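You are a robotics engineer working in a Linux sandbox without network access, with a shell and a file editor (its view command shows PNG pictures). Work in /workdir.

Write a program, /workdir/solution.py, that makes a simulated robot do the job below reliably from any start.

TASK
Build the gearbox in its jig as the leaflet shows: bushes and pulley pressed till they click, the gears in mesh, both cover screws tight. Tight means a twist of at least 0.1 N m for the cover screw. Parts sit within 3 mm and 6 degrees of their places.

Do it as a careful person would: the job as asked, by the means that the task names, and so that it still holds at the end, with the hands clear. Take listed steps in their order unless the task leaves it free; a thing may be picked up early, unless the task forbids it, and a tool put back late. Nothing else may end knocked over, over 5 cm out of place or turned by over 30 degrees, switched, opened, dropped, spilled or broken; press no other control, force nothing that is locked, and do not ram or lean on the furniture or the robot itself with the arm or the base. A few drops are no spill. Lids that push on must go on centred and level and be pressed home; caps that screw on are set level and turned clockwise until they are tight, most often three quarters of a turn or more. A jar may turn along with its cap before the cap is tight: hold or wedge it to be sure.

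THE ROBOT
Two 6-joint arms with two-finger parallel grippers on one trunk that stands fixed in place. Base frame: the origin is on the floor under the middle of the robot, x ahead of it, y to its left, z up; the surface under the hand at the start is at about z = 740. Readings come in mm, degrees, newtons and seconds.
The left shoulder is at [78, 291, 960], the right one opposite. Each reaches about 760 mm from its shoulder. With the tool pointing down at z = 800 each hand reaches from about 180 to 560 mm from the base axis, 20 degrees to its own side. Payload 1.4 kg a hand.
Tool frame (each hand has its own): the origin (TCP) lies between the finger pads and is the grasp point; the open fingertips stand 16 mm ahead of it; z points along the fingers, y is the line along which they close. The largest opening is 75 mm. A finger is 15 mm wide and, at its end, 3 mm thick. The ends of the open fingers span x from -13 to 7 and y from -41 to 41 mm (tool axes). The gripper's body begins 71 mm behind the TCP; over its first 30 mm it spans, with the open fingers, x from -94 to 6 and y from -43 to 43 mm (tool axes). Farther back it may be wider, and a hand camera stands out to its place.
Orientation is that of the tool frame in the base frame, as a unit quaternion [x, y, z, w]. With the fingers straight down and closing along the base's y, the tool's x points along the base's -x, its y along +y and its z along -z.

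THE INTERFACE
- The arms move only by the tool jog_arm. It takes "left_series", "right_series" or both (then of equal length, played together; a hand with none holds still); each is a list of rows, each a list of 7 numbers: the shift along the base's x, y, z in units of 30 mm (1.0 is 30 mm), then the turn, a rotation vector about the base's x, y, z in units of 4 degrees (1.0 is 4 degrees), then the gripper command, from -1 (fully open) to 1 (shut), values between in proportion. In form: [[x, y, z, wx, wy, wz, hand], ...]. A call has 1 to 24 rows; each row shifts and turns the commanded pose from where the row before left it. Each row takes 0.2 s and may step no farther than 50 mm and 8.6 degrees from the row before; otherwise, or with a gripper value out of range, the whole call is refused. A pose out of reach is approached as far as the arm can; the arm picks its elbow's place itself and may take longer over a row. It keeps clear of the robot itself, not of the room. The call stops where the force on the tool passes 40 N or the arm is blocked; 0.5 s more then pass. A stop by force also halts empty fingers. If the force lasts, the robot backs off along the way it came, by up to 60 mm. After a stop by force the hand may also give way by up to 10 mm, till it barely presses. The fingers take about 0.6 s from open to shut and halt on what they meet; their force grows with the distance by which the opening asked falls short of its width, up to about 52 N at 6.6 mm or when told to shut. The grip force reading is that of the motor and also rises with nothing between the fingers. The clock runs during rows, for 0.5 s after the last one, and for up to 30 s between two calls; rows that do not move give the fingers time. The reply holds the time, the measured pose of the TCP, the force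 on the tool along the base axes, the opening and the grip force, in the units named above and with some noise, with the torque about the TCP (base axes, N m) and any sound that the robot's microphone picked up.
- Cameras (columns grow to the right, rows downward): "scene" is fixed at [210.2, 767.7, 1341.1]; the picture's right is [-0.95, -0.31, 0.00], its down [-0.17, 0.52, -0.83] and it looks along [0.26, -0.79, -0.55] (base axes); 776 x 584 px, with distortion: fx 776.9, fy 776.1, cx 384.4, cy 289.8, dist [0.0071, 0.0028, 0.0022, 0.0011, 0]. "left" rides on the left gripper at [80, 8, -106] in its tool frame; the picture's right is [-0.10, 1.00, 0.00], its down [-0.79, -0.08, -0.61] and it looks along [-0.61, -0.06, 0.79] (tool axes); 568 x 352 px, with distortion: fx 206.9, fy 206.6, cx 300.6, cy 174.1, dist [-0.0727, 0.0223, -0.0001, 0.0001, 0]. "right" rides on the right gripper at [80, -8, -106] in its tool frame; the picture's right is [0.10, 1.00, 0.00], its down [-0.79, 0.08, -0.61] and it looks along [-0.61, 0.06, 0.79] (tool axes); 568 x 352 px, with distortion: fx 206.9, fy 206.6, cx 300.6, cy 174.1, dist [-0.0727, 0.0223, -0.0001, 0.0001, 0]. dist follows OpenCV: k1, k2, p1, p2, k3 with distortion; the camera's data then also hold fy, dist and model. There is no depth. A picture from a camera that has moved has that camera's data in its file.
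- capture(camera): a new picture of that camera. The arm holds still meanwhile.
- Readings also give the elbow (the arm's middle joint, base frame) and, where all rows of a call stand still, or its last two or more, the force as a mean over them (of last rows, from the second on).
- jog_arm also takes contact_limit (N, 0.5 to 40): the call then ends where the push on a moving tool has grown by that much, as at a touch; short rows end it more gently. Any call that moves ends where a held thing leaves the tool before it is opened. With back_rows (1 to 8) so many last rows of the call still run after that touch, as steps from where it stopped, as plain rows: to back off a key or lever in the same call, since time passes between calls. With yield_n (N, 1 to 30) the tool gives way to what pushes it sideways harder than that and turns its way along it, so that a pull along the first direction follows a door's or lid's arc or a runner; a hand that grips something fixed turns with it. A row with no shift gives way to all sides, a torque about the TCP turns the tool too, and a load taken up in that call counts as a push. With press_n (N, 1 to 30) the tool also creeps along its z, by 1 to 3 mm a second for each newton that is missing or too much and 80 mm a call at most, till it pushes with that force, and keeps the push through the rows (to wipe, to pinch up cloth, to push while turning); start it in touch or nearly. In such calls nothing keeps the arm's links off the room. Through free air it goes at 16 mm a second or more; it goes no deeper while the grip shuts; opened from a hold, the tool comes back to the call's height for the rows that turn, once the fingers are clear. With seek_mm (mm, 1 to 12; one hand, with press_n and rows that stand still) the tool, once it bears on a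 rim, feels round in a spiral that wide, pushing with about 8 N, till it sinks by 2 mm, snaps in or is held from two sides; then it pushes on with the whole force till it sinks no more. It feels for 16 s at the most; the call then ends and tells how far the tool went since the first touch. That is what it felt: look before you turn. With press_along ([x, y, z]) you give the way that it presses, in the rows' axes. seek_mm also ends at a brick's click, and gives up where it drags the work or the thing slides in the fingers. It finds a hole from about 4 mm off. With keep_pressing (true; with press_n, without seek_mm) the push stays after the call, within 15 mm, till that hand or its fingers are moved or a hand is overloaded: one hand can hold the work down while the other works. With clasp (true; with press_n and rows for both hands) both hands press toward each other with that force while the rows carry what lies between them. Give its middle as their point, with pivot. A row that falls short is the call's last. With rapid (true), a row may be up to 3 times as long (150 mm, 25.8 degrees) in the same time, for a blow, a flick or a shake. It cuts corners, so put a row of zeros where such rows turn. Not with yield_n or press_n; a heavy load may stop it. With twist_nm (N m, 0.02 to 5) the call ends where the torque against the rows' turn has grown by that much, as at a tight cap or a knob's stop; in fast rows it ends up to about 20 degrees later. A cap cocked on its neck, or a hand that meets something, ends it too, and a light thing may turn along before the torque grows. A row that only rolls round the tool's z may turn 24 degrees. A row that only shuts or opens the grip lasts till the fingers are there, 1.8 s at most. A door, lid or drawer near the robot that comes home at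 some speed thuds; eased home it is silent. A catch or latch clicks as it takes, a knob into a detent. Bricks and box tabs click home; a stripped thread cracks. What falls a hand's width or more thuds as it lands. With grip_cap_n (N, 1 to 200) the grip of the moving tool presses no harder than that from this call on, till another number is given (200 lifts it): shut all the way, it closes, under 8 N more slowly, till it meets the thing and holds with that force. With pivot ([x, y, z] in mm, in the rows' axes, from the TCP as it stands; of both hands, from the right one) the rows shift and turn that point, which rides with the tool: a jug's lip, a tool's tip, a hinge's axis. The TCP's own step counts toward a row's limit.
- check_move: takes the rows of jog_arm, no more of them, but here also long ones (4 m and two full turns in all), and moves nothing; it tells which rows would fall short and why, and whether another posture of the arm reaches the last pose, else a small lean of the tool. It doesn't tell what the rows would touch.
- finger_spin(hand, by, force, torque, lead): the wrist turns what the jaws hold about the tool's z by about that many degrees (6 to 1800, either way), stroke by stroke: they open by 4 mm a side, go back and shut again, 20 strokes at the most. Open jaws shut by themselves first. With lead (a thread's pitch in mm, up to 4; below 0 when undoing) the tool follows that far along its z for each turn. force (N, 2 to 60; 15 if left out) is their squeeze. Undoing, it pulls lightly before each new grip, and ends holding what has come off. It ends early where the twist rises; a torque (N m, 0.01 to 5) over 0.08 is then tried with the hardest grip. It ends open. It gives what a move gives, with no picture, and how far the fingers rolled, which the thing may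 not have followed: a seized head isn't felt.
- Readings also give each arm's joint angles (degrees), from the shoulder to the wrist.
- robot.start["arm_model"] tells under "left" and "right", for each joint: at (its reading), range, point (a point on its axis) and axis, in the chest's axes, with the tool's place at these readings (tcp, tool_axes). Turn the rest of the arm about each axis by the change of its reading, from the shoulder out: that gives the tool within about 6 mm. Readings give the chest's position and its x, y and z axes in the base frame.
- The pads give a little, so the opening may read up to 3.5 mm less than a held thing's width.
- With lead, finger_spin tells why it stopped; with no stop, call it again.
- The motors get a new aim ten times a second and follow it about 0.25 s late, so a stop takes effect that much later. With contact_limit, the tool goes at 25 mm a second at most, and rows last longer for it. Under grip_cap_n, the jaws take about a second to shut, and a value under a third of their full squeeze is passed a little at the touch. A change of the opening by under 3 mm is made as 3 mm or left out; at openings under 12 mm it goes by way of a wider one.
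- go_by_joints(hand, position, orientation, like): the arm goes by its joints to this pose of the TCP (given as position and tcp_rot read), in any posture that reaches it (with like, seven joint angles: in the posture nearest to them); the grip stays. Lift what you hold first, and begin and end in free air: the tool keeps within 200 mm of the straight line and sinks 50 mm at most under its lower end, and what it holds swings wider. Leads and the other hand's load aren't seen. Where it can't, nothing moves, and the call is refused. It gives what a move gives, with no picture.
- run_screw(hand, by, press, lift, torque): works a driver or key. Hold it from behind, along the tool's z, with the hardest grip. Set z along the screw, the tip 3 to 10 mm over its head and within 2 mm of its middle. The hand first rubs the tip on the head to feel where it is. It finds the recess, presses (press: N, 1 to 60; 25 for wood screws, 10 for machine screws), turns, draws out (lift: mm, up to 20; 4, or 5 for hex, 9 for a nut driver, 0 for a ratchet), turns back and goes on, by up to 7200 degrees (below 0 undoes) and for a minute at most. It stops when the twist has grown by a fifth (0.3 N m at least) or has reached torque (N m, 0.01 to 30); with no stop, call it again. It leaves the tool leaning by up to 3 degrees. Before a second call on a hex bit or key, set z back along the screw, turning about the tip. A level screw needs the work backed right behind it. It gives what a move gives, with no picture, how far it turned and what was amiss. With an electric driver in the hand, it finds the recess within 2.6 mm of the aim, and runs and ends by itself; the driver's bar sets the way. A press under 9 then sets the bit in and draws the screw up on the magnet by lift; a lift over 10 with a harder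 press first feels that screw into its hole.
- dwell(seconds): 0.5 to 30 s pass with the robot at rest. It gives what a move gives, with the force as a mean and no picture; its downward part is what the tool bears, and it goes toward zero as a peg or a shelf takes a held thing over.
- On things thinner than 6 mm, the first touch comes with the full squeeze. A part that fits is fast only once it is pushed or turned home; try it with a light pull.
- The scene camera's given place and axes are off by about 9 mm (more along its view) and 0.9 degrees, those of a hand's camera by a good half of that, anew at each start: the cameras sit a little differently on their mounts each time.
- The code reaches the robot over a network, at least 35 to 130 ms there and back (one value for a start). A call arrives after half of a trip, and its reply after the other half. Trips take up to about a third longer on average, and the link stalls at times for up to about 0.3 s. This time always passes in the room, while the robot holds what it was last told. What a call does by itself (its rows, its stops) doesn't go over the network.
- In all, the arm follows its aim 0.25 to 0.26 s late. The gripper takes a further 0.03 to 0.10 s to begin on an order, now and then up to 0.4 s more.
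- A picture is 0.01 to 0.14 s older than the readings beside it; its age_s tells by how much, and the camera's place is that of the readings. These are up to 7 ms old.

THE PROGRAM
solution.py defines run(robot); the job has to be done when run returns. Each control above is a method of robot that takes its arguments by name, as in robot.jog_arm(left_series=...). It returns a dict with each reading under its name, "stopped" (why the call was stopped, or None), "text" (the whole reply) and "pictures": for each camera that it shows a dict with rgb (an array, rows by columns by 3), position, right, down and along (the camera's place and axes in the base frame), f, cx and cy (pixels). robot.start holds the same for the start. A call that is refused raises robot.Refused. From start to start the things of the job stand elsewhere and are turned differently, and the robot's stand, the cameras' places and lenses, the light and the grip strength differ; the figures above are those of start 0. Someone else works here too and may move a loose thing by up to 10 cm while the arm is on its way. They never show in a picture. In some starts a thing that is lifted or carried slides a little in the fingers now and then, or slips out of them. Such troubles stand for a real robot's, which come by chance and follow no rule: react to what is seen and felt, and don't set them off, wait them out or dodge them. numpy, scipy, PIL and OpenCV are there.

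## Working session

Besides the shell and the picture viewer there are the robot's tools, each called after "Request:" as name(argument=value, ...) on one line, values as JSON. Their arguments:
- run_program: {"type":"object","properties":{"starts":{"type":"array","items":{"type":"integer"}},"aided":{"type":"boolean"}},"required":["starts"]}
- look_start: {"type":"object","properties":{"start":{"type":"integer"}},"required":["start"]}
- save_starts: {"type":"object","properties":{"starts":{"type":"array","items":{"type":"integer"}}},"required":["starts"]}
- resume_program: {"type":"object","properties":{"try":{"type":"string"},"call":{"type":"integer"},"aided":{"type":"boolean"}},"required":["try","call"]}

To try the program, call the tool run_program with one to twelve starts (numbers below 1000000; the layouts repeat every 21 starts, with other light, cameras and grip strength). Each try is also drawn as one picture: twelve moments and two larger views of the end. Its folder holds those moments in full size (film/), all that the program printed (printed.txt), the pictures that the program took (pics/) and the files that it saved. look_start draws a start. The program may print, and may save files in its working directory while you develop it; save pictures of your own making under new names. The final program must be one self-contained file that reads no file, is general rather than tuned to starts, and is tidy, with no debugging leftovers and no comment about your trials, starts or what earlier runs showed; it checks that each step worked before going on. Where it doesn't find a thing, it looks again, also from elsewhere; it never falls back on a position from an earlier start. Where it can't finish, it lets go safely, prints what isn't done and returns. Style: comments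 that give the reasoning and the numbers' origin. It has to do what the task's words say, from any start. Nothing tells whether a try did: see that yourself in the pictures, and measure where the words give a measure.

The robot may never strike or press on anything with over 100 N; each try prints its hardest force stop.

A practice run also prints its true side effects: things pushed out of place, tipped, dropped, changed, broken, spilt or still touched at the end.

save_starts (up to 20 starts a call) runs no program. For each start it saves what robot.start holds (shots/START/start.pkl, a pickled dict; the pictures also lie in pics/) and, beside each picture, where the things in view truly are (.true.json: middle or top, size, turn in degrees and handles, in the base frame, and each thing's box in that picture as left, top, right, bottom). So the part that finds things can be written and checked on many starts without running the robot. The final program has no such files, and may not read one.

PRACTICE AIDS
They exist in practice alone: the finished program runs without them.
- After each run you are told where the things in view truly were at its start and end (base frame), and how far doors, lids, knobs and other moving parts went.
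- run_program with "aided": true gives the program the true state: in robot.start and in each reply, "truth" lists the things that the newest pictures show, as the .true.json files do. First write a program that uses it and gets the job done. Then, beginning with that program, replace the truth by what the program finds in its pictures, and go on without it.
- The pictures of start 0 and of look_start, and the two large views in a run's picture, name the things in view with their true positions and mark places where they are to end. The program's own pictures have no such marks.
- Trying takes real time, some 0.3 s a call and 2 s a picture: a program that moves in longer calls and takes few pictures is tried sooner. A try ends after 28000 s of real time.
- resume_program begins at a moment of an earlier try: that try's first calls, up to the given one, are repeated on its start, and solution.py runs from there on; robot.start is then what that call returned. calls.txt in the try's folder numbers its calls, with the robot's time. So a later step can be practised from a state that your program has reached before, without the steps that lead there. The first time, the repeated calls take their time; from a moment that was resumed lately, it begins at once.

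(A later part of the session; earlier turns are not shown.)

View /workdir/v/sc0.png

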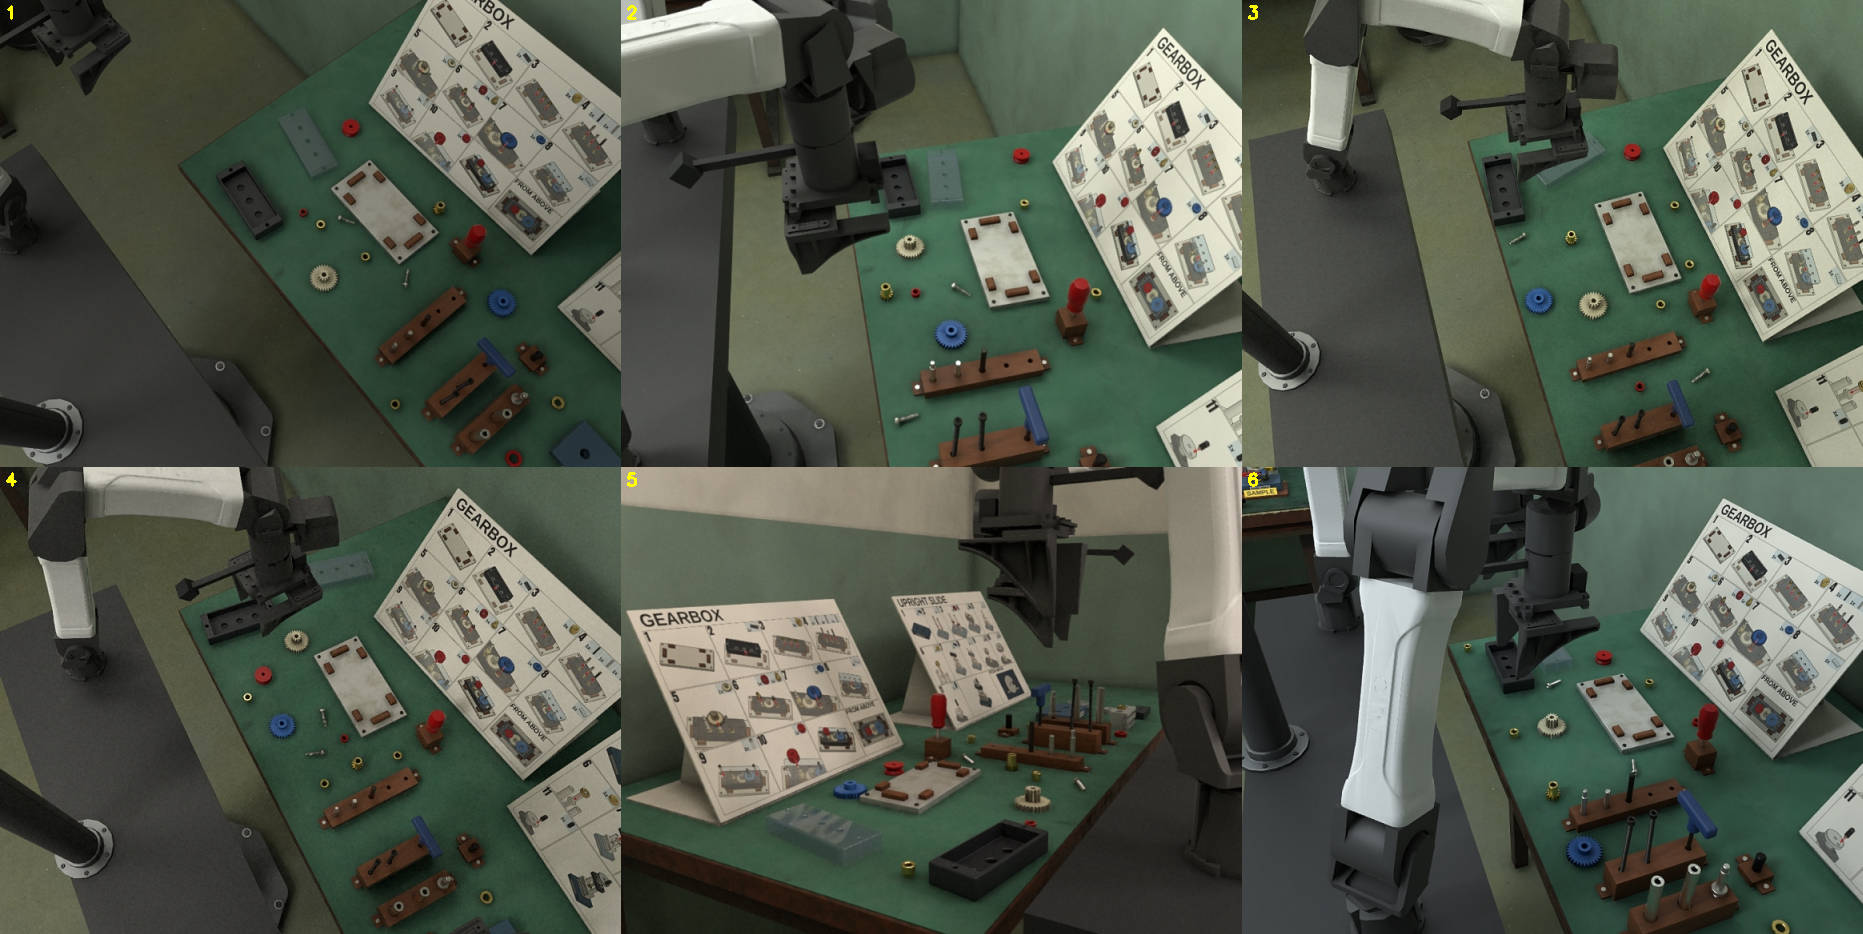

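View /workdir/v/sc1.png

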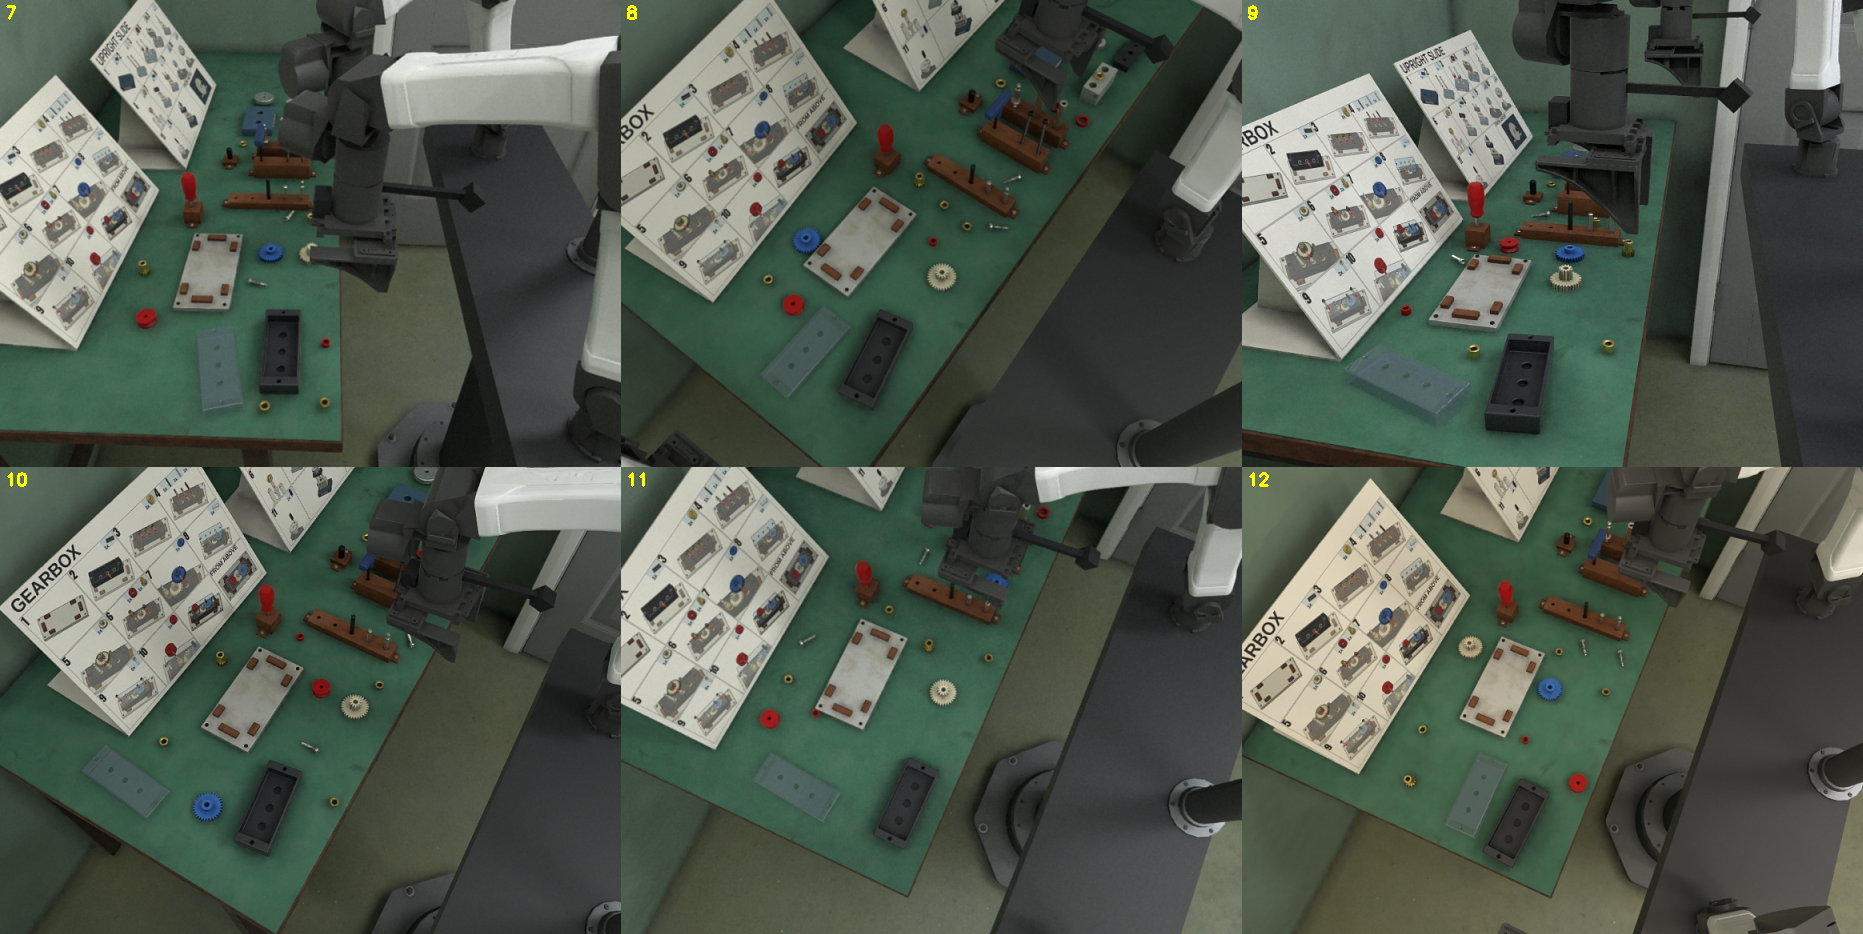

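View /workdir/v/sc2.png

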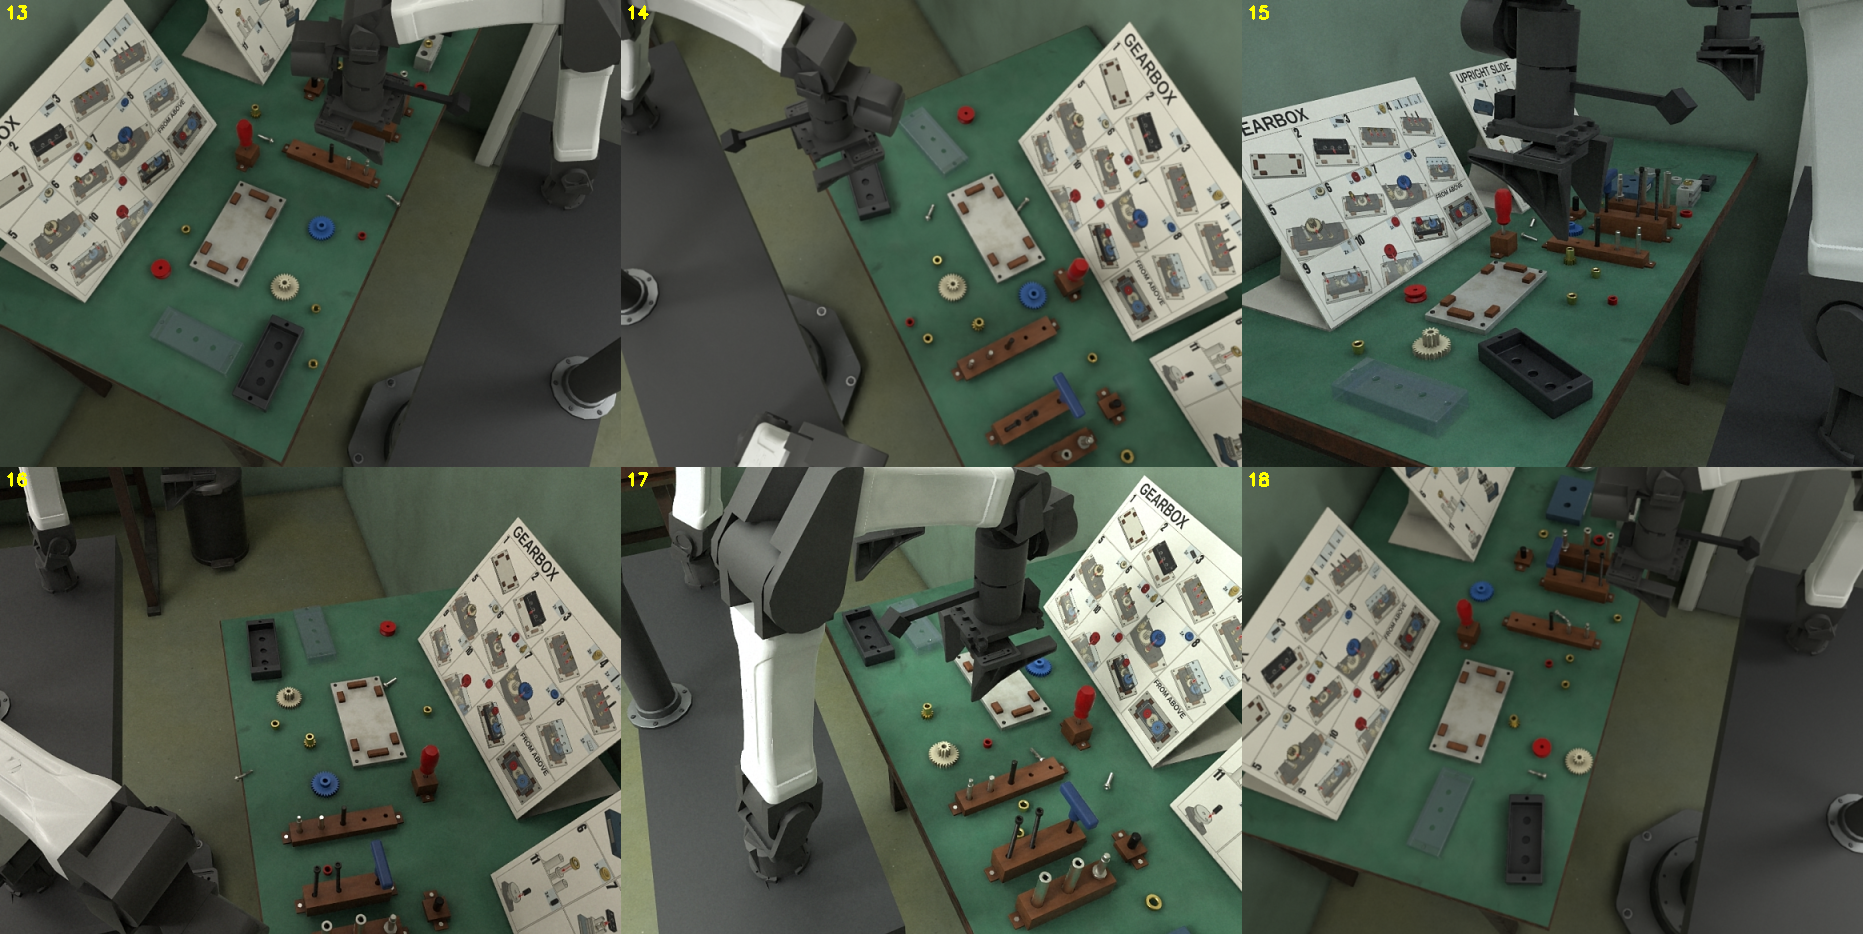

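View /workdir/v/sc3.png

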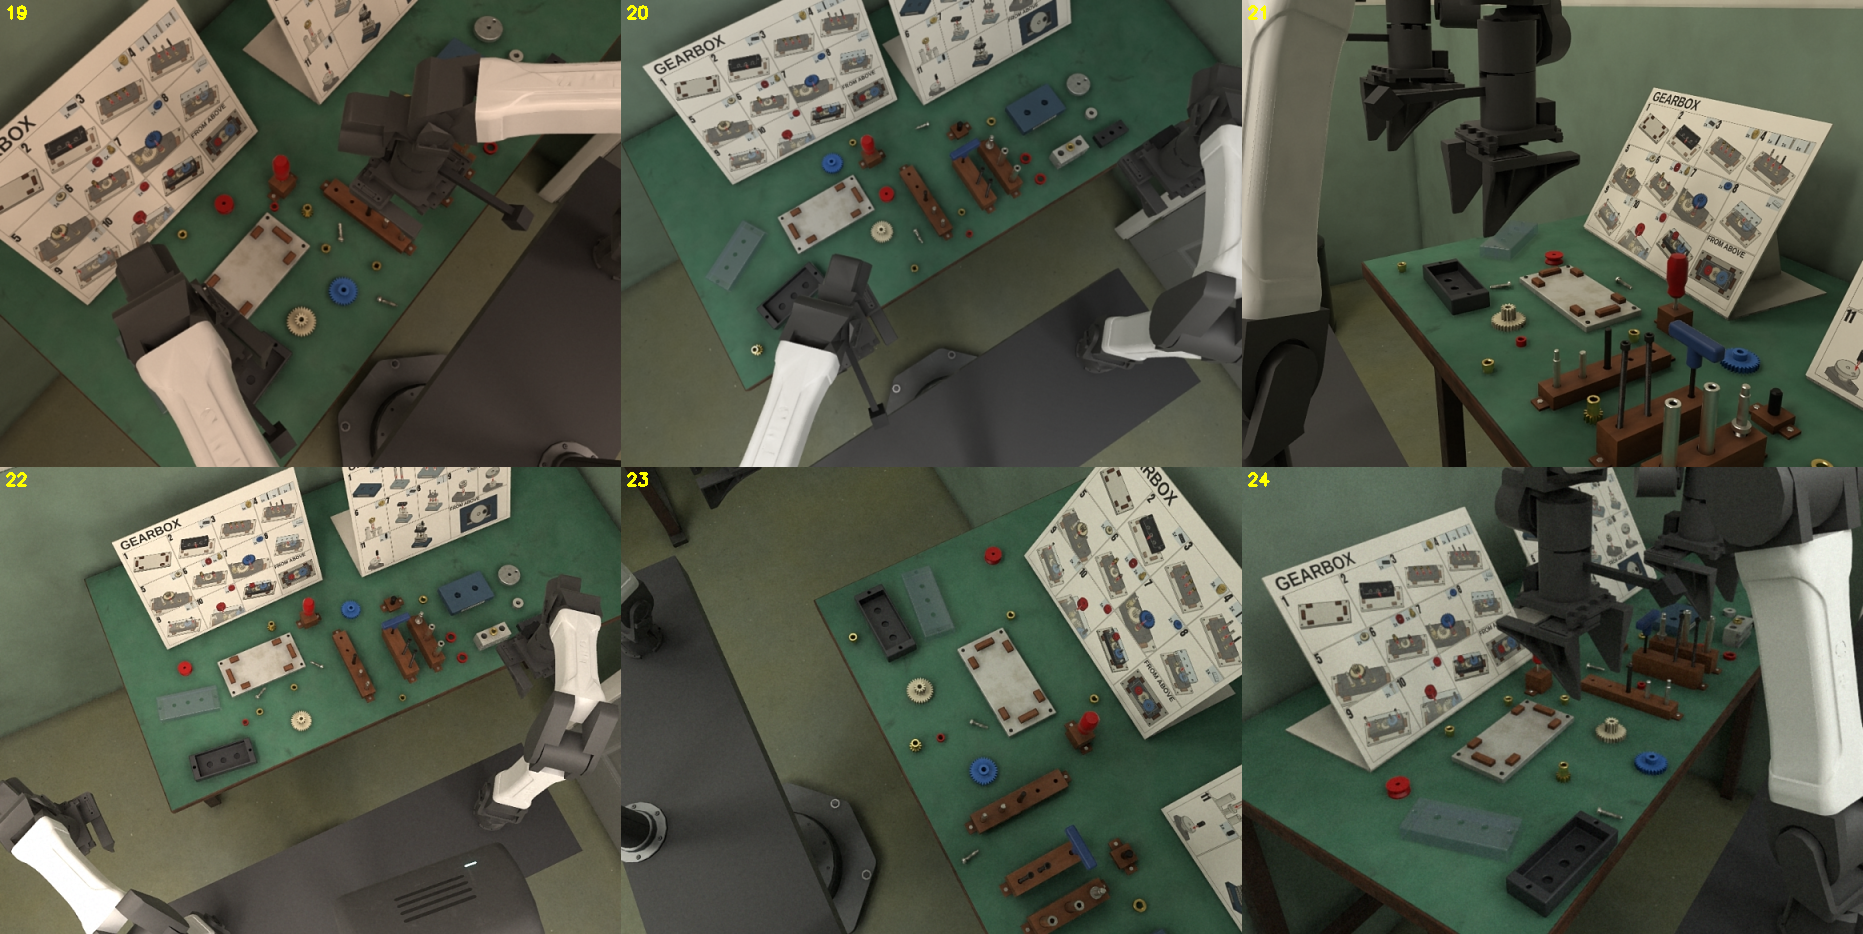

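```bash
cd /workdir; python3 - <<'E'
import cv2,numpy as np
def rect(s,pts,out):
    im=cv2.imread(f'shots/{s}/pics/000_scene.png')
    W,H=1400,1000
    M=cv2.getPerspectiveTransform(np.float32(pts),np.float32([[0,0],[W,0],[W,H],[0,H]]))
    cv2.imwrite(out,cv2.warpPerspective(im,M,(W,H),flags=cv2.INTER_LANCZOS4))
rect(5,np.array([[627-621,611-467],[835-621,599-467],[902-621,744-467],[720-621,822-467]])/0.8,'v/leaf5.png')
E
cat shots/*/pics/000_scene.json | tr '}' '\n' | cut -c1-45 | head -40
for s in 0 1 2 3 4 5 6 7 8 9 20 22 23; do python3 -c "
import pickle
d=pickle.load(open('shots/$s/start.pkl','rb'));print($s,d['left_position'],d['left_tcp_rot'],d['right_position'],d['right_tcp_rot'],d['chest position'],d['pictures']['left']['f'],d['pictures']['left']['rgb'].shape,d['pictures']['scene']['f'])"; done
```

```text
{"position": [210.2, 767.7, 1341.1], "right":
{"position": [195.0, -282.5, 1789.8], "right"
{"position": [236.2, 278.1, 1710.8], "right":
{"position": [299.3, 227.3, 1762.6], "right":
{"position": [318.5, 354.6, 1715.1], "right":
{"position": [214.2, 353.0, 1743.7], "right":
{"position": [217.6, -441.7, 1775.2], "right"
{"position": [112.2, 740.6, 1184.1], "right":
{"position": [378.8, -679.5, 1632.6], "right"
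{"position": [92.7, -642.0, 1453.7], "right":
{"position": [318.6, 334.7, 1746.4], "right":
{"position": [254.7, 177.7, 1681.9], "right":
{"position": [357.3, -590.8, 1478.9], "right"
{"position": [208.0, -39.5, 1802.0], "right":
{"position": [62.9, -681.6, 1184.2], "right":
{"position": [61.4, 82.6, 2147.1], "right": [
{"position": [281.4, -325.1, 1793.7], "right"
{"position": [51.7, 713.4, 1306.2], "right": 
{"position": [157.4, -167.1, 1851.7], "right"
{"position": [186.1, -470.6, 1590.0], "right"
{"position": [-21.3, 751.0, 1230.2], "right":
{"position": [308.7, 250.7, 1709.4], "right":
{"position": [201.3, -782.1, 1140.8], "right"
{"position": [237.5, -385.5, 1746.3], "right"
{"position": [231.4, -237.4, 1696.4], "right"
{"position": [285.1, 243.5, 1733.8], "right":
{"position": [239.9, -254.8, 1806.5], "right"
{"position": [313.4, 236.7, 1680.7], "right":
{"position": [293.1, 312.8, 1770.8], "right":
{"position": [225.9, -701.0, 1498.0], "right"
{"position": [244.6, 671.7, 1405.3], "right":
{"position": [179.8, -660.0, 1424.7], "right"
{"position": [88.2, -562.7, 1527.1], "right":
{"position": [201.1, -783.8, 1220.0], "right"
{"position": [175.3, -318.4, 1817.9], "right"
{"position": [40.6, 746.7, 1047.4], "right": 
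{"position": [94.3, -629.3, 1373.5], "right":
{"position": [388.3, 630.0, 1460.0], "right":
{"position": [126.9, 262.5, 1686.5], "right":
{"position": [274.6, 727.2, 1223.3], "right":
0 [295.1, 159.2, 1012.4] [0.001, 1.0, 0.0, 0.004] [299.2, -147.8, 1011.9] [0.0, 1.0, 0.003, 0.0] [0.1, -0.0, 960.0] 206.9 (352, 568, 3) 776.9
1 [279.2, 434.0, 956.7] [-0.002, 1.0, 0.01, -0.004] [238.9, -489.4, 983.4] [0.0, 1.0, -0.008, 0.001] [-0.0, 0.0, 959.9] 206.9 (352, 568, 3) 779.8
2 [310.9, 121.9, 959.7] [0.001, 1.0, -0.004, 0.002] [301.2, -142.9, 1008.5] [0.0, 1.0, 0.003, 0.0] [-0.2, -0.1, 960.0] 206.9 (352, 568, 3) 718.5
3 [353.7, 179.4, 959.9] [0.0, 1.0, 0.002, 0.004] [274.3, -449.9, 957.8] [0.001, 1.0, -0.008, -0.003] [0.2, 0.0, 960.0] 206.9 (352, 568, 3) 779.8
4 [340.1, 200.9, 959.0] [0.0, 1.0, -0.001, 0.0] [288.0, -418.7, 956.3] [0.0, 1.0, -0.009, -0.005] [-0.1, 0.1, 960.0] 206.9 (352, 568, 3) 779.8
5 [257.2, 90.1, 1023.4] [0.001, 1.0, -0.005, -0.001] [351.0, -181.1, 959.4] [0.0, 1.0, 0.002, 0.0] [0.0, -0.0, 960.0] 206.9 (352, 568, 3) 779.8
6 [305.3, 252.7, 959.6] [-0.001, 1.0, 0.003, 0.002] [271.6, -24.6, 959.4] [-0.001, 1.0, 0.004, -0.001] [0.1, 0.2, 959.9] 206.9 (352, 568, 3) 717.8
7 [309.3, 126.7, 959.7] [0.0, 1.0, 0.0, 0.0] [315.5, -113.8, 959.5] [-0.001, 1.0, -0.001, 0.005] [0.2, -0.1, 959.9] 206.9 (352, 568, 3) 668.1
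8 [305.3, 385.8, 957.8] [-0.001, 1.0, 0.009, -0.004] [303.6, -324.1, 1023.0] [-0.002, 1.0, 0.004, -0.001] [-0.2, 0.0, 959.9] 206.9 (352, 568, 3) 779.8
9 [310.9, 121.6, 960.2] [0.001, 1.0, -0.004, 0.002] [253.1, -470.8, 957.9] [0.0, 1.0, -0.006, -0.005] [0.2, -0.0, 959.9] 206.9 (352, 568, 3) 771.1
20 [270.0, 49.2, 959.9] [0.001, 1.0, -0.001, 0.004] [220.2, -498.6, 1015.6] [0.003, 1.0, -0.005, 0.0] [0.0, -0.0, 960.1] 206.9 (352, 568, 3) 626.0
22 [280.0, 434.5, 987.3] [-0.002, 1.0, 0.01, -0.004] [238.0, -490.4, 959.3] [0.001, 1.0, -0.003, -0.003] [0.0, -0.0, 960.1] 206.9 (352, 568, 3) 779.8
23 [262.3, 460.6, 957.9] [-0.001, 1.0, 0.005, -0.003] [260.7, -464.1, 983.6] [0.001, 1.0, -0.003, 0.001] [-0.1, 0.1, 960.0] 206.9 (352, 568, 3) 779.8
```

View /workdir/v/leaf5.png

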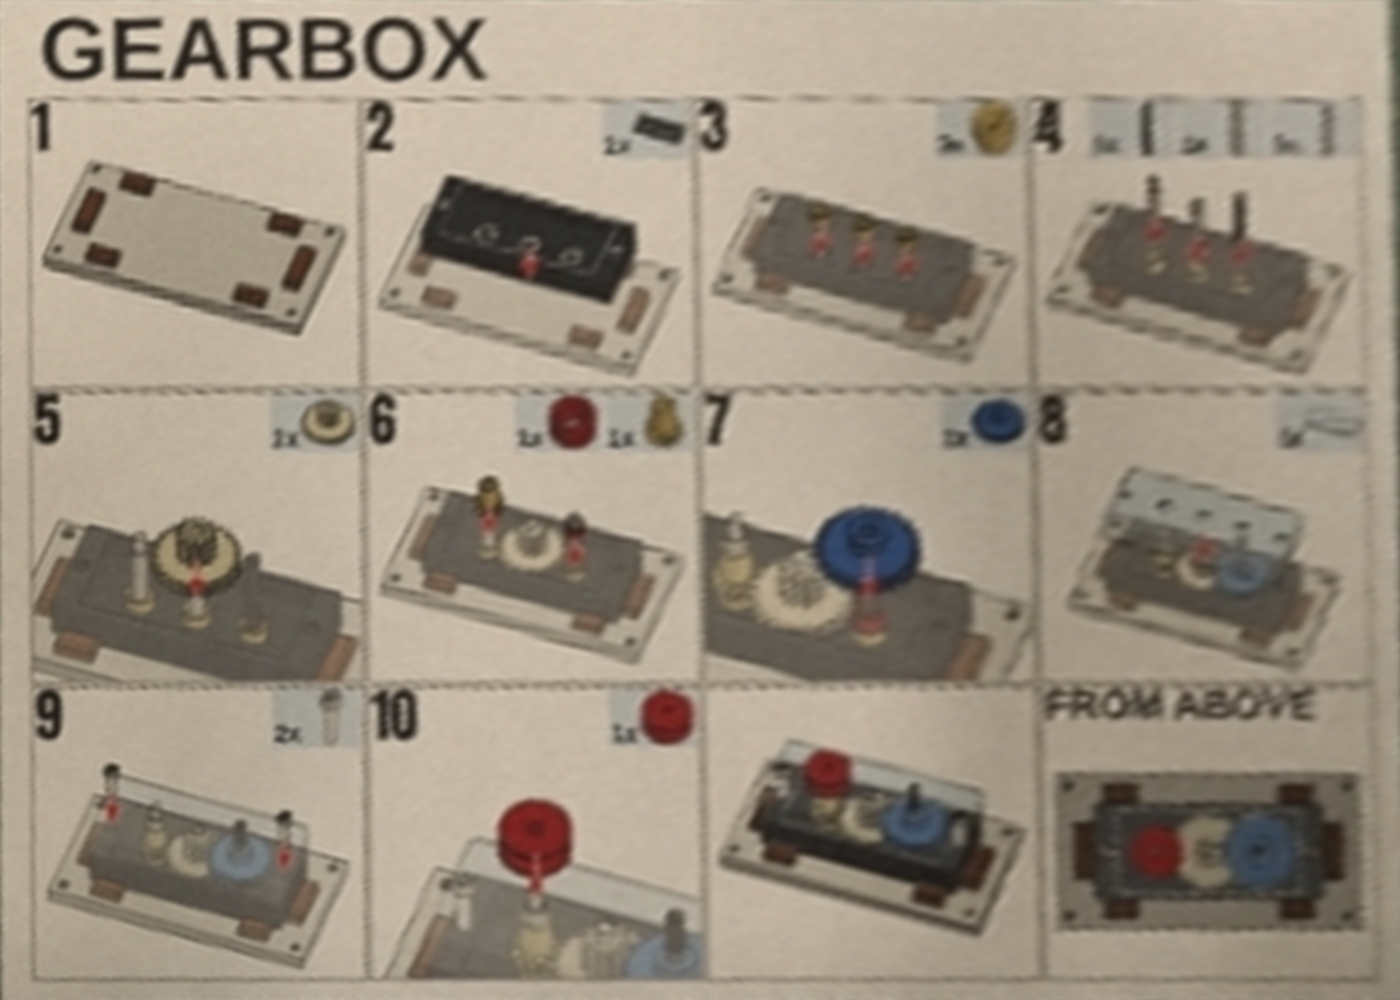

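Request:
look_start(start=5)

```text
time_s: 0.0
left_position: [257.2, 90.1, 1023.4]
left_tcp_rot: [0.001, 1.0, -0.005, -0.001]
left_force: [0.8, 0.3, -0.2]
left_ft_torque: [0.01, -0.04, -0.01]
left_opening: 75.0
left_grasp_force: 0.1
left_joint angles: [40.8, 10.9, 0.0, 82.7, 86.0, 89.5, 40.7]
left_elbow: [113.1, 253.9, 1219.1]
right_position: [351.0, -181.1, 959.4]
right_tcp_rot: [0.0, 1.0, 0.002, 0.0]
right_force: [0.0, 0.2, -0.5]
right_ft_torque: [0.02, -0.02, 0.02]
right_opening: 75.0
right_grasp_force: 0.0
right_joint angles: [19.4, 18.3, 0.0, 87.9, 73.6, 89.8, 19.5]
right_elbow: [157.0, -266.1, 1211.0]
chest position: [0.0, -0.0, 960.0]
chest axes: [[1.0, 0.0, 0.0], [0.0, 1.0, 0.0], [0.0, 0.0, 1.0]]
pictures: runs/003_start5/pics/000_scene.png, runs/003_start5/pics/000_right.png, runs/003_start5/pics/000_left.png
```

View /workdir/runs/003_start5/pics/000_scene.png

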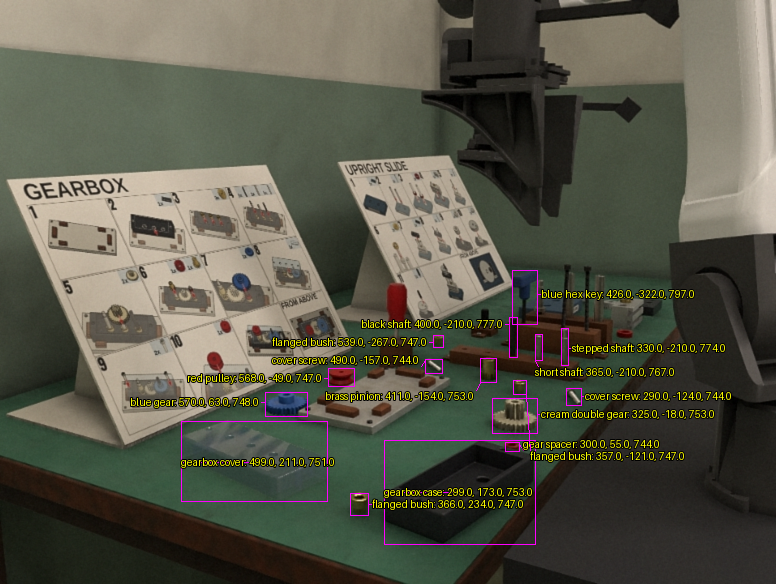

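```bash
cd /workdir; ls -R runs; python3 - <<'E'
import json,glob
names={}
for f in glob.glob('shots/*/pics/*.true.json'):
    d=json.load(open(f))
    for k in d:
        if k not in('time_s','things'): print(f,k)
    for t in d['things']:
        names.setdefault(t['name'],t)
for n,t in names.items(): print(t)
E
```

```text
runs:
003_start5

runs/003_start5:
pics

runs/003_start5/pics:
000_left.json
000_left.png
000_right.json
000_right.png
000_scene.json
000_scene.png
{'name': 'gearbox case', 'centre': [338.0, 267.0, 753.0], 'size': [144.0, 59.0, 26.0], 'yaw': -95.0, 'tilt': 0, 'foot_top_z': [740.0, 766.0], 'box': [299, 191, 354, 283]}
{'name': 'stepped shaft', 'centre': [380.0, -110.0, 774.0], 'size': [8.0, 8.0, 60.0], 'yaw': -90.0, 'tilt': 0, 'foot_top_z': [744.0, 804.0], 'box': [430, 446, 437, 463]}
{'name': 'short shaft', 'centre': [415.0, -110.0, 767.0], 'size': [8.0, 8.0, 46.0], 'yaw': -90.0, 'tilt': 0, 'foot_top_z': [744.0, 790.0], 'box': [455, 441, 464, 455]}
{'name': 'black shaft', 'centre': [450.0, -110.0, 777.0], 'size': [8.0, 8.0, 66.0], 'yaw': -90.0, 'tilt': 0, 'foot_top_z': [744.0, 810.0], 'box': [481, 428, 492, 447]}
{'name': 'brass pinion', 'centre': [428.0, 127.0, 753.0], 'size': [21.0, 21.0, 26.0], 'yaw': 134.0, 'tilt': 0, 'foot_top_z': [740.0, 766.0], 'box': [404, 288, 418, 308]}
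{'name': 'cream double gear', 'centre': [425.0, -6.0, 753.0], 'size': [48.0, 48.0, 26.0], 'yaw': 172.0, 'tilt': 0, 'foot_top_z': [740.0, 766.0], 'box': [422, 364, 457, 399]}
{'name': 'gear spacer', 'centre': [450.0, -161.0, 744.0], 'size': [14.0, 13.0, 9.0], 'yaw': -114.0, 'tilt': 0, 'foot_top_z': [740.0, 749.0], 'box': [491, 477, 503, 490]}
{'name': 'blue gear', 'centre': [338.0, 30.0, 748.0], 'size': [48.0, 48.0, 17.0], 'yaw': 31.0, 'tilt': 0, 'foot_top_z': [740.0, 757.0], 'box': [354, 359, 388, 394]}
{'name': 'gearbox cover', 'centre': [475.0, 293.0, 751.0], 'size': [144.0, 59.0, 23.0], 'yaw': -162.0, 'tilt': 0, 'foot_top_z': [740.0, 763.0], 'box': [364, 164, 455, 239]}
{'name': 'flanged bush', 'centre': [533.0, -41.0, 747.0], 'size': [15.0, 14.0, 14.0], 'yaw': -174.0, 'tilt': 0, 'foot_top_z': [740.0, 754.0], 'box': [517, 375, 529, 388]}
{'name': 'cover screw', 'centre': [336.0, 158.0, 744.0], 'size': [11.0, 11.0, 33.0], 'yaw': 125.0, 'tilt': 84, 'foot_top_z': [736.0, 752.0], 'box': [334, 291, 356, 306]}
{'name': 'red pulley', 'centre': [603.0, 277.0, 747.0], 'size': [32.0, 32.0, 14.0], 'yaw': -39.0, 'tilt': 0, 'foot_top_z': [740.0, 754.0], 'box': [477, 180, 499, 202]}
{'name': 'slide table', 'centre': [376.0, -440.0, 761.0], 'size': [76.0, 34.0, 42.0], 'yaw': -90.0, 'tilt': 0, 'foot_top_z': [740.0, 782.0]}
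{'name': 'long socket screw', 'centre': [434.0, -372.0, 806.0], 'size': [10.0, 10.0, 124.0], 'yaw': -90.0, 'tilt': 2, 'foot_top_z': [744.0, 868.0], 'box': [504, 421, 526, 519]}
{'name': 'guide column', 'centre': [435.0, -390.0, 794.0], 'size': [14.0, 13.0, 100.0], 'yaw': -90.0, 'tilt': 0, 'foot_top_z': [744.0, 844.0], 'box': [524, 561, 546, 575]}
{'name': 'blue hex key', 'centre': [426.0, -322.0, 797.0], 'size': [68.0, 16.0, 106.0], 'yaw': -90.0, 'tilt': 0, 'foot_top_z': [744.0, 850.0], 'box': [512, 270, 537, 324]}
```

```bash
cd /workdir; cat > kin0.py <<'E'
import pickle,numpy as np,json
from scipy.spatial.transform import Rotation as Rot
def load(s): return pickle.load(open(f'/workdir/shots/{s}/start.pkl','rb'))
class Arm:
    def __init__(s,start,side):
        m=start['arm_model'][side]; keep=[0,1,3,4,5,6]
        c=np.array(start['chest position'])
        s.at=np.array(m['at'])[keep]; s.rng=np.array(m['range'])[keep]
        s.pt=np.array(m['point'])[keep]+c; s.ax=np.array(m['axis'])[keep]; s.ax/=np.linalg.norm(s.ax,axis=1)[:,None]
        s.tcp=np.array(m['tcp'])+c; s.R=Rot.from_matrix(np.array(m['tool_axes']).T).as_matrix()
    def fk(s,q):
        R=np.eye(3);t=np.zeros(3);P=[];A=[]
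        for i in range(6):
            P.append(R@s.pt[i]+t);A.append(R@s.ax[i])
            Ri=Rot.from_rotvec(s.ax[i]*np.radians(q[i]-s.at[i])).as_matrix()
            t=R@(s.pt[i]-Ri@s.pt[i])+t;R=R@Ri
        return R@s.tcp+t,R@s.R,np.array(P),np.array(A)
    def ik(s,p,R,q0=None,margin=0):
        q=s.at.copy() if q0 is None else np.array(q0,float)
        for it in range(60):
            pp,RR,P,A=s.fk(q)
            e=np.r_[p-pp,200*Rot.from_matrix(R@RR.T).as_rotvec()]
            if np.linalg.norm(e)<0.05: break
            J=np.vstack([np.cross(A,pp-P).T,200*A.T])
            dq=np.degrees(np.linalg.solve(J.T@J+25*np.eye(6),J.T@e))
            dq*=min(1,20/np.abs(dq).max())
            q=np.clip(q+dq,s.rng[:,0]+margin,s.rng[:,1]-margin)
        return q,np.linalg.norm(e)
def ori(yaw,pitch):
    return (Rot.from_euler('z',yaw,degrees=True)*Rot.from_euler('y',180-pitch,degrees=True)).as_matrix()
E
python3 - <<'E'
from kin0 import *
d=load(0)
A=Arm(d,'left')
print(A.pt,A.tcp)
print(ori(0,30))
for yaw in [0,30,60,90,110,130]:
  row=[]
  for pitch in [-40,-30,-20,-10,0,10,20,30,40,50]:
    best=0;q=None
    for r in range(400,800,10):
        qq,e=A.ik(np.array([60+r,300,760.]),ori(yaw,pitch),q,margin=2)
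        if e<0.5: best=r;q=qq;qb=qq
        elif best: break
    row.append(best)
  print(yaw,row, qb.round())
# jig position from the scene camera
import cv2
p=d['pictures']['scene']
def ray(p,u,v,z):
    K=np.array([[p['f'],0,p['cx']],[0,p['fy'],p['cy']],[0,0,1]])
    x,y=cv2.undistortPoints(np.float32([[[u,v]]]),K,p['dist'])[0,0]
    r=p['right']*x+p['down']*y+p['along'];return p['position']+r*(z-p['position'][2])/r[2]
for uv in [(333,281),(396,290),(346,379),(271,368)]: print(ray(p,*uv,748))
print(ray(p,433,340,745),ray(p,257,386,754),ray(p,335,248,770))
E
```

```text
[[  60.1  300.   919.1]
 [  77.9  290.9  960. ]
 [ 114.3  272.5 1220.8]
 [ 337.4  159.4 1253.2]
 [ 373.2  141.4 1179.4]
 [ 338.2  159.2 1143.9]] [ 295.2  159.2 1012.5]
[[-0.8660254  0.         0.5      ]
 [ 0.         1.         0.       ]
 [-0.5        0.        -0.8660254]]
0 [0, 0, 400, 440, 490, 530, 570, 610, 650, 690] [ 0. 86. 24. 20. 90. -0.]
30 [0, 0, 410, 450, 490, 530, 570, 600, 640, 670] [  5.  86.  24.  26. 116.  24.]
60 [0, 420, 460, 480, 510, 530, 550, 570, 590, 600] [  9.  79.  34.  43. 136.  59.]
90 [500, 510, 520, 520, 530, 530, 530, 530, 520, 500] [ 11.  78.  36.  79. 139. 107.]
110 [570, 570, 560, 550, 540, 530, 510, 0, 0, 0] [  2.  74.  35.  78. 109. 113.]
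130 [0, 0, 0, 0, 0, 0, 0, 0, 0, 0] [  2.  74.  35.  78. 109. 113.]
[568.87727221 -84.78233629 748.        ]
[477.48323955 -90.70310781 748.        ]
[475.79214415 109.83441267 748.        ]
[568.69482396 118.9867152  748.        ]
[3.99418117e+02 8.86748498e-02 7.45000000e+02] [566.33259304 160.46488155 754.        ] [ 585.40352897 -136.85521261  770.        ]
```

```bash
cd /workdir; cat > solution.py <<'E'
import numpy as np, pickle, time, os, sys
from scipy.spatial.transform import Rotation as Rot
def ori(yaw,pitch):
    return (Rot.from_euler('z',yaw,degrees=True)*Rot.from_euler('y',180-pitch,degrees=True))
LOG=[]
def run(robot):
    print(os.getcwd(), os.listdir('.'))
    st=robot.start
    cmd={s:[np.array(st[s+'_position'],float),Rot.from_quat(st[s+'_tcp_rot'])] for s in('left','right')}
    def rec(tag,r):
        LOG.append((tag,r)); return r
    def go(side,p,R,g=-1,step=30,hold=1):
        p0,R0=cmd[side]; d=np.array(p,float)-p0; w=(R*R0.inv()).as_rotvec(degrees=True)
        n=int(max(1,np.ceil(np.linalg.norm(d)/step),np.ceil(np.linalg.norm(w)/6)))
        rows=[list(d/n/30)+list(w/n/4)+[g]]*n+[[0]*6+[g]]*hold
        while rows:
            t=time.time()
            r=robot.jog_arm(**{side+'_series':rows[:24]}); rows=rows[24:]
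            dt=time.time()-t
        cmd[side]=[np.array(p,float),R]
        print('go',side,p,'err',(np.array(r[side+'_position'])-p).round(1),(Rot.from_quat(r[side+'_tcp_rot'])*R.inv()).as_rotvec(degrees=True).round(1),r[side+'_force'],r['stopped'],list(r['pictures']),r['time_s'],round(dt,2))
        return rec('go',r)
    def cap(c):
        t=time.time();r=robot.capture(camera=c);print('cap',c,r['time_s'],round(time.time()-t,2));return rec('cap',r)
    r=go('left',[400,160,900],ori(0,-30)); print(r['text']); print(r.keys())
    r=cap('left'); print(r['text'])
    go('left',[440,60,860],ori(-25,-10)); cap('left')
    go('left',[530,40,830],ori(-30,25)); cap('left'); cap('scene')
    go('left',[530,40,790],ori(-30,30)); cap('left')
    go('left',[530,40,790],ori(-30,30),g=1,hold=4); cap('left')
    go('left',[540,270,800],ori(0,10)); cap('left')
    go('left',[400,160,800],ori(0,0)); cap('left')
    go('left',[455,130,775],ori(-20,10)); cap('left')
    go('left',[415,25,790],ori(-35,10)); cap('left')
    go('left',[575,175,780],ori(-15,25)); cap('left')
    go('left',[400,250,900],ori(0,0))
    go('right',[340,-68,790],ori(40,0)); cap('right')
    go('right',[420,-150,850],ori(25,0)); cap('right')
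    go('right',[540,-110,880],ori(25,25)); cap('right')
    print(robot.check_move(right_series=[[8,0,0,0,0,0,-1]])['text'])
    pickle.dump(LOG,open('log.pkl','wb'))
E
```

```text
(no output)
```

Request:
run_program(starts=[0], aided=true)

```text
start 0: the program crashed; ended at 1 s after 2 calls; force stops 0; side effects: none; picture: runs/004_start0/film.png
truly, at the start (base frame, mm): gearbox case middle [391.0, 157.0, 753.0], turned -94.0 degrees; stepped shaft middle [380.0, -160.0, 774.0], turned -90.0 degrees; short shaft middle [415.0, -160.0, 767.0], turned -90.0 degrees; black shaft middle [450.0, -160.0, 777.0], turned -90.0 degrees; brass pinion middle [394.0, -211.0, 753.0], turned 7.0 degrees; cream double gear middle [415.0, 25.0, 753.0], turned 174.0 degrees; gear spacer middle [403.0, -34.0, 744.0], turned 98.0 degrees; blue gear middle [612.0, -216.0, 748.0], turned -130.0 degrees; gearbox cover middle [556.0, 287.0, 751.0], turned 40.0 degrees; flanged bush middle [338.0, -68.0, 747.0], turned -143.0 degrees; flanged bush middle [347.0, 279.0, 747.0], turned 52.0 degrees; flanged bush middle [534.0, -105.0, 747.0], turned -109.0 degrees; cover screw middle [457.0, 132.0, 744.0], turned 156.0 degrees; cover screw middle [626.0, 36.0, 744.0], turned -154.0 degrees; red pulley middle [584.0, 177.0, 747.0], turned 82.0 degrees; long socket screw middle [384.0, -272.0, 806.0], turned -90.0 degrees
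truly, at the end (base frame, mm): gearbox case middle [391.0, 157.0, 753.0], turned -94.0 degrees; stepped shaft middle [380.0, -160.0, 774.0], turned -90.0 degrees; short shaft middle [415.0, -160.0, 767.0], turned -90.0 degrees; black shaft middle [450.0, -160.0, 777.0], turned -90.0 degrees; brass pinion middle [394.0, -211.0, 753.0], turned 7.0 degrees; cream double gear middle [415.0, 25.0, 753.0], turned 174.0 degrees; gear spacer middle [403.0, -34.0, 744.0], turned 98.0 degrees; blue gear middle [612.0, -216.0, 748.0], turned -130.0 degrees; gearbox cover middle [556.0, 287.0, 751.0], turned 40.0 degrees; flanged bush middle [338.0, -68.0, 747.0], turned -143.0 degrees; flanged bush middle [347.0, 279.0, 747.0], turned 52.0 degrees; flanged bush middle [534.0, -105.0, 747.0], turned -109.0 degrees; cover screw middle [457.0, 132.0, 744.0], turned 156.0 degrees; cover screw middle [626.0, 36.0, 744.0], turned -154.0 degrees; red pulley middle [584.0, 177.0, 747.0], turned 82.0 degrees; long socket screw middle [384.0, -272.0, 806.0], turned -90.0 degrees
/workdir/runs/004_start0 ['.link', 'solution.py', 'printed.txt', 'pics']
go left [400, 160, 900] err [-51.7  -3.3  55.2] [ -0.4 -17.9  -0. ] [0.6, -0.7, 0.5] None [] 1.2 0.68
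time_s: 1.2
left_position: [348.3, 156.7, 955.2]
left_tcp_rot: [0.001, 0.994, -0.003, -0.105]
left_force: [0.6, -0.7, 0.5]
left_ft_torque: [-0.03, -0.03, 0.02]
left_opening: 75.0
left_grasp_force: 0.1
left_joint angles: [21.2, 30.8, 0.0, 74.2, 86.2, 85.3, 20.7]
left_elbow: [205.0, 243.9, 1186.9]
left hand out of reach, approached as far as the arm can: row 3 (row 3: joint 4 at its end (1 is at the shoulder); short by 4.0 mm and 1.0 degrees)
right_position: [299.4, -148.0, 1011.9]
right_tcp_rot: [0.001, 1.0, 0.003, 0.0]
right_force: [-0.9, -0.7, 0.8]
right_ft_torque: [-0.03, 0.0, 0.03]
right_opening: 75.0
right_grasp_force: 0.0
right_joint angles: [28.0, 11.1, 0.0, 85.1, 83.6, 89.6, 28.1]
right_elbow: [122.9, -267.0, 1219.0]
left joints allow a turn about the tool's z of: [140.0, -100.0]
chest position: [0.1, -0.0, 960.0]
chest axes: [[1.0, 0.0, 0.0], [0.0, 1.0, 0.0], [0.0, 0.0, 1.0]]
dict_keys(['stopped', 'text', 'time_s', 'left_position', 'left_tcp_rot', 'left_force', 'left_ft_torque', 'left_opening', 'left_grasp_force', 'left_joint angles', 'left_elbow', 'left hand out of reach, approached as far as the arm can', 'right_position', 'right_tcp_rot', 'right_force', 'right_ft_torque', 'right_opening', 'right_grasp_force', 'right_joint angles', 'right_elbow', "left joints allow a turn about the tool's z of", 'chest position', 'chest axes', 'truth', 'pictures'])
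Traceback (most recent call last):
  File "solution.py", line 26, in run
    r=cap('left'); print(r['text'])
  File "solution.py", line 24, in cap
    t=time.time();r=robot.capture(camera=c);print('cap',c,r['time_s'],round(time.time()-t,2));return rec('cap',r)
                                                          ~^^^^^^^^^^
KeyError: 'time_s'
```

```bash
cd /workdir; sed -i "s/print('cap',c,r\['time_s'\],round(time.time()-t,2))/print('cap',c,round(time.time()-t,2))/; s/r=go('left',\[400,160,900\],ori(0,-30)); print(r\['text'\]); print(r.keys())/r=go('left',[400,160,900],ori(0,-5))/; s/r=cap('left'); print(r\['text'\])/r=cap('left'); print(r['text'],r.keys())/; s/ori(-25,-10)/ori(-25,0)/" solution.py; cat runs/004_start0/calls.txt; ls runs/004_start0
```

```text
1 1.2 s jog_arm
2 1.2 s capture
calls.txt
film
film.png
pics
printed.txt
solution.py
```

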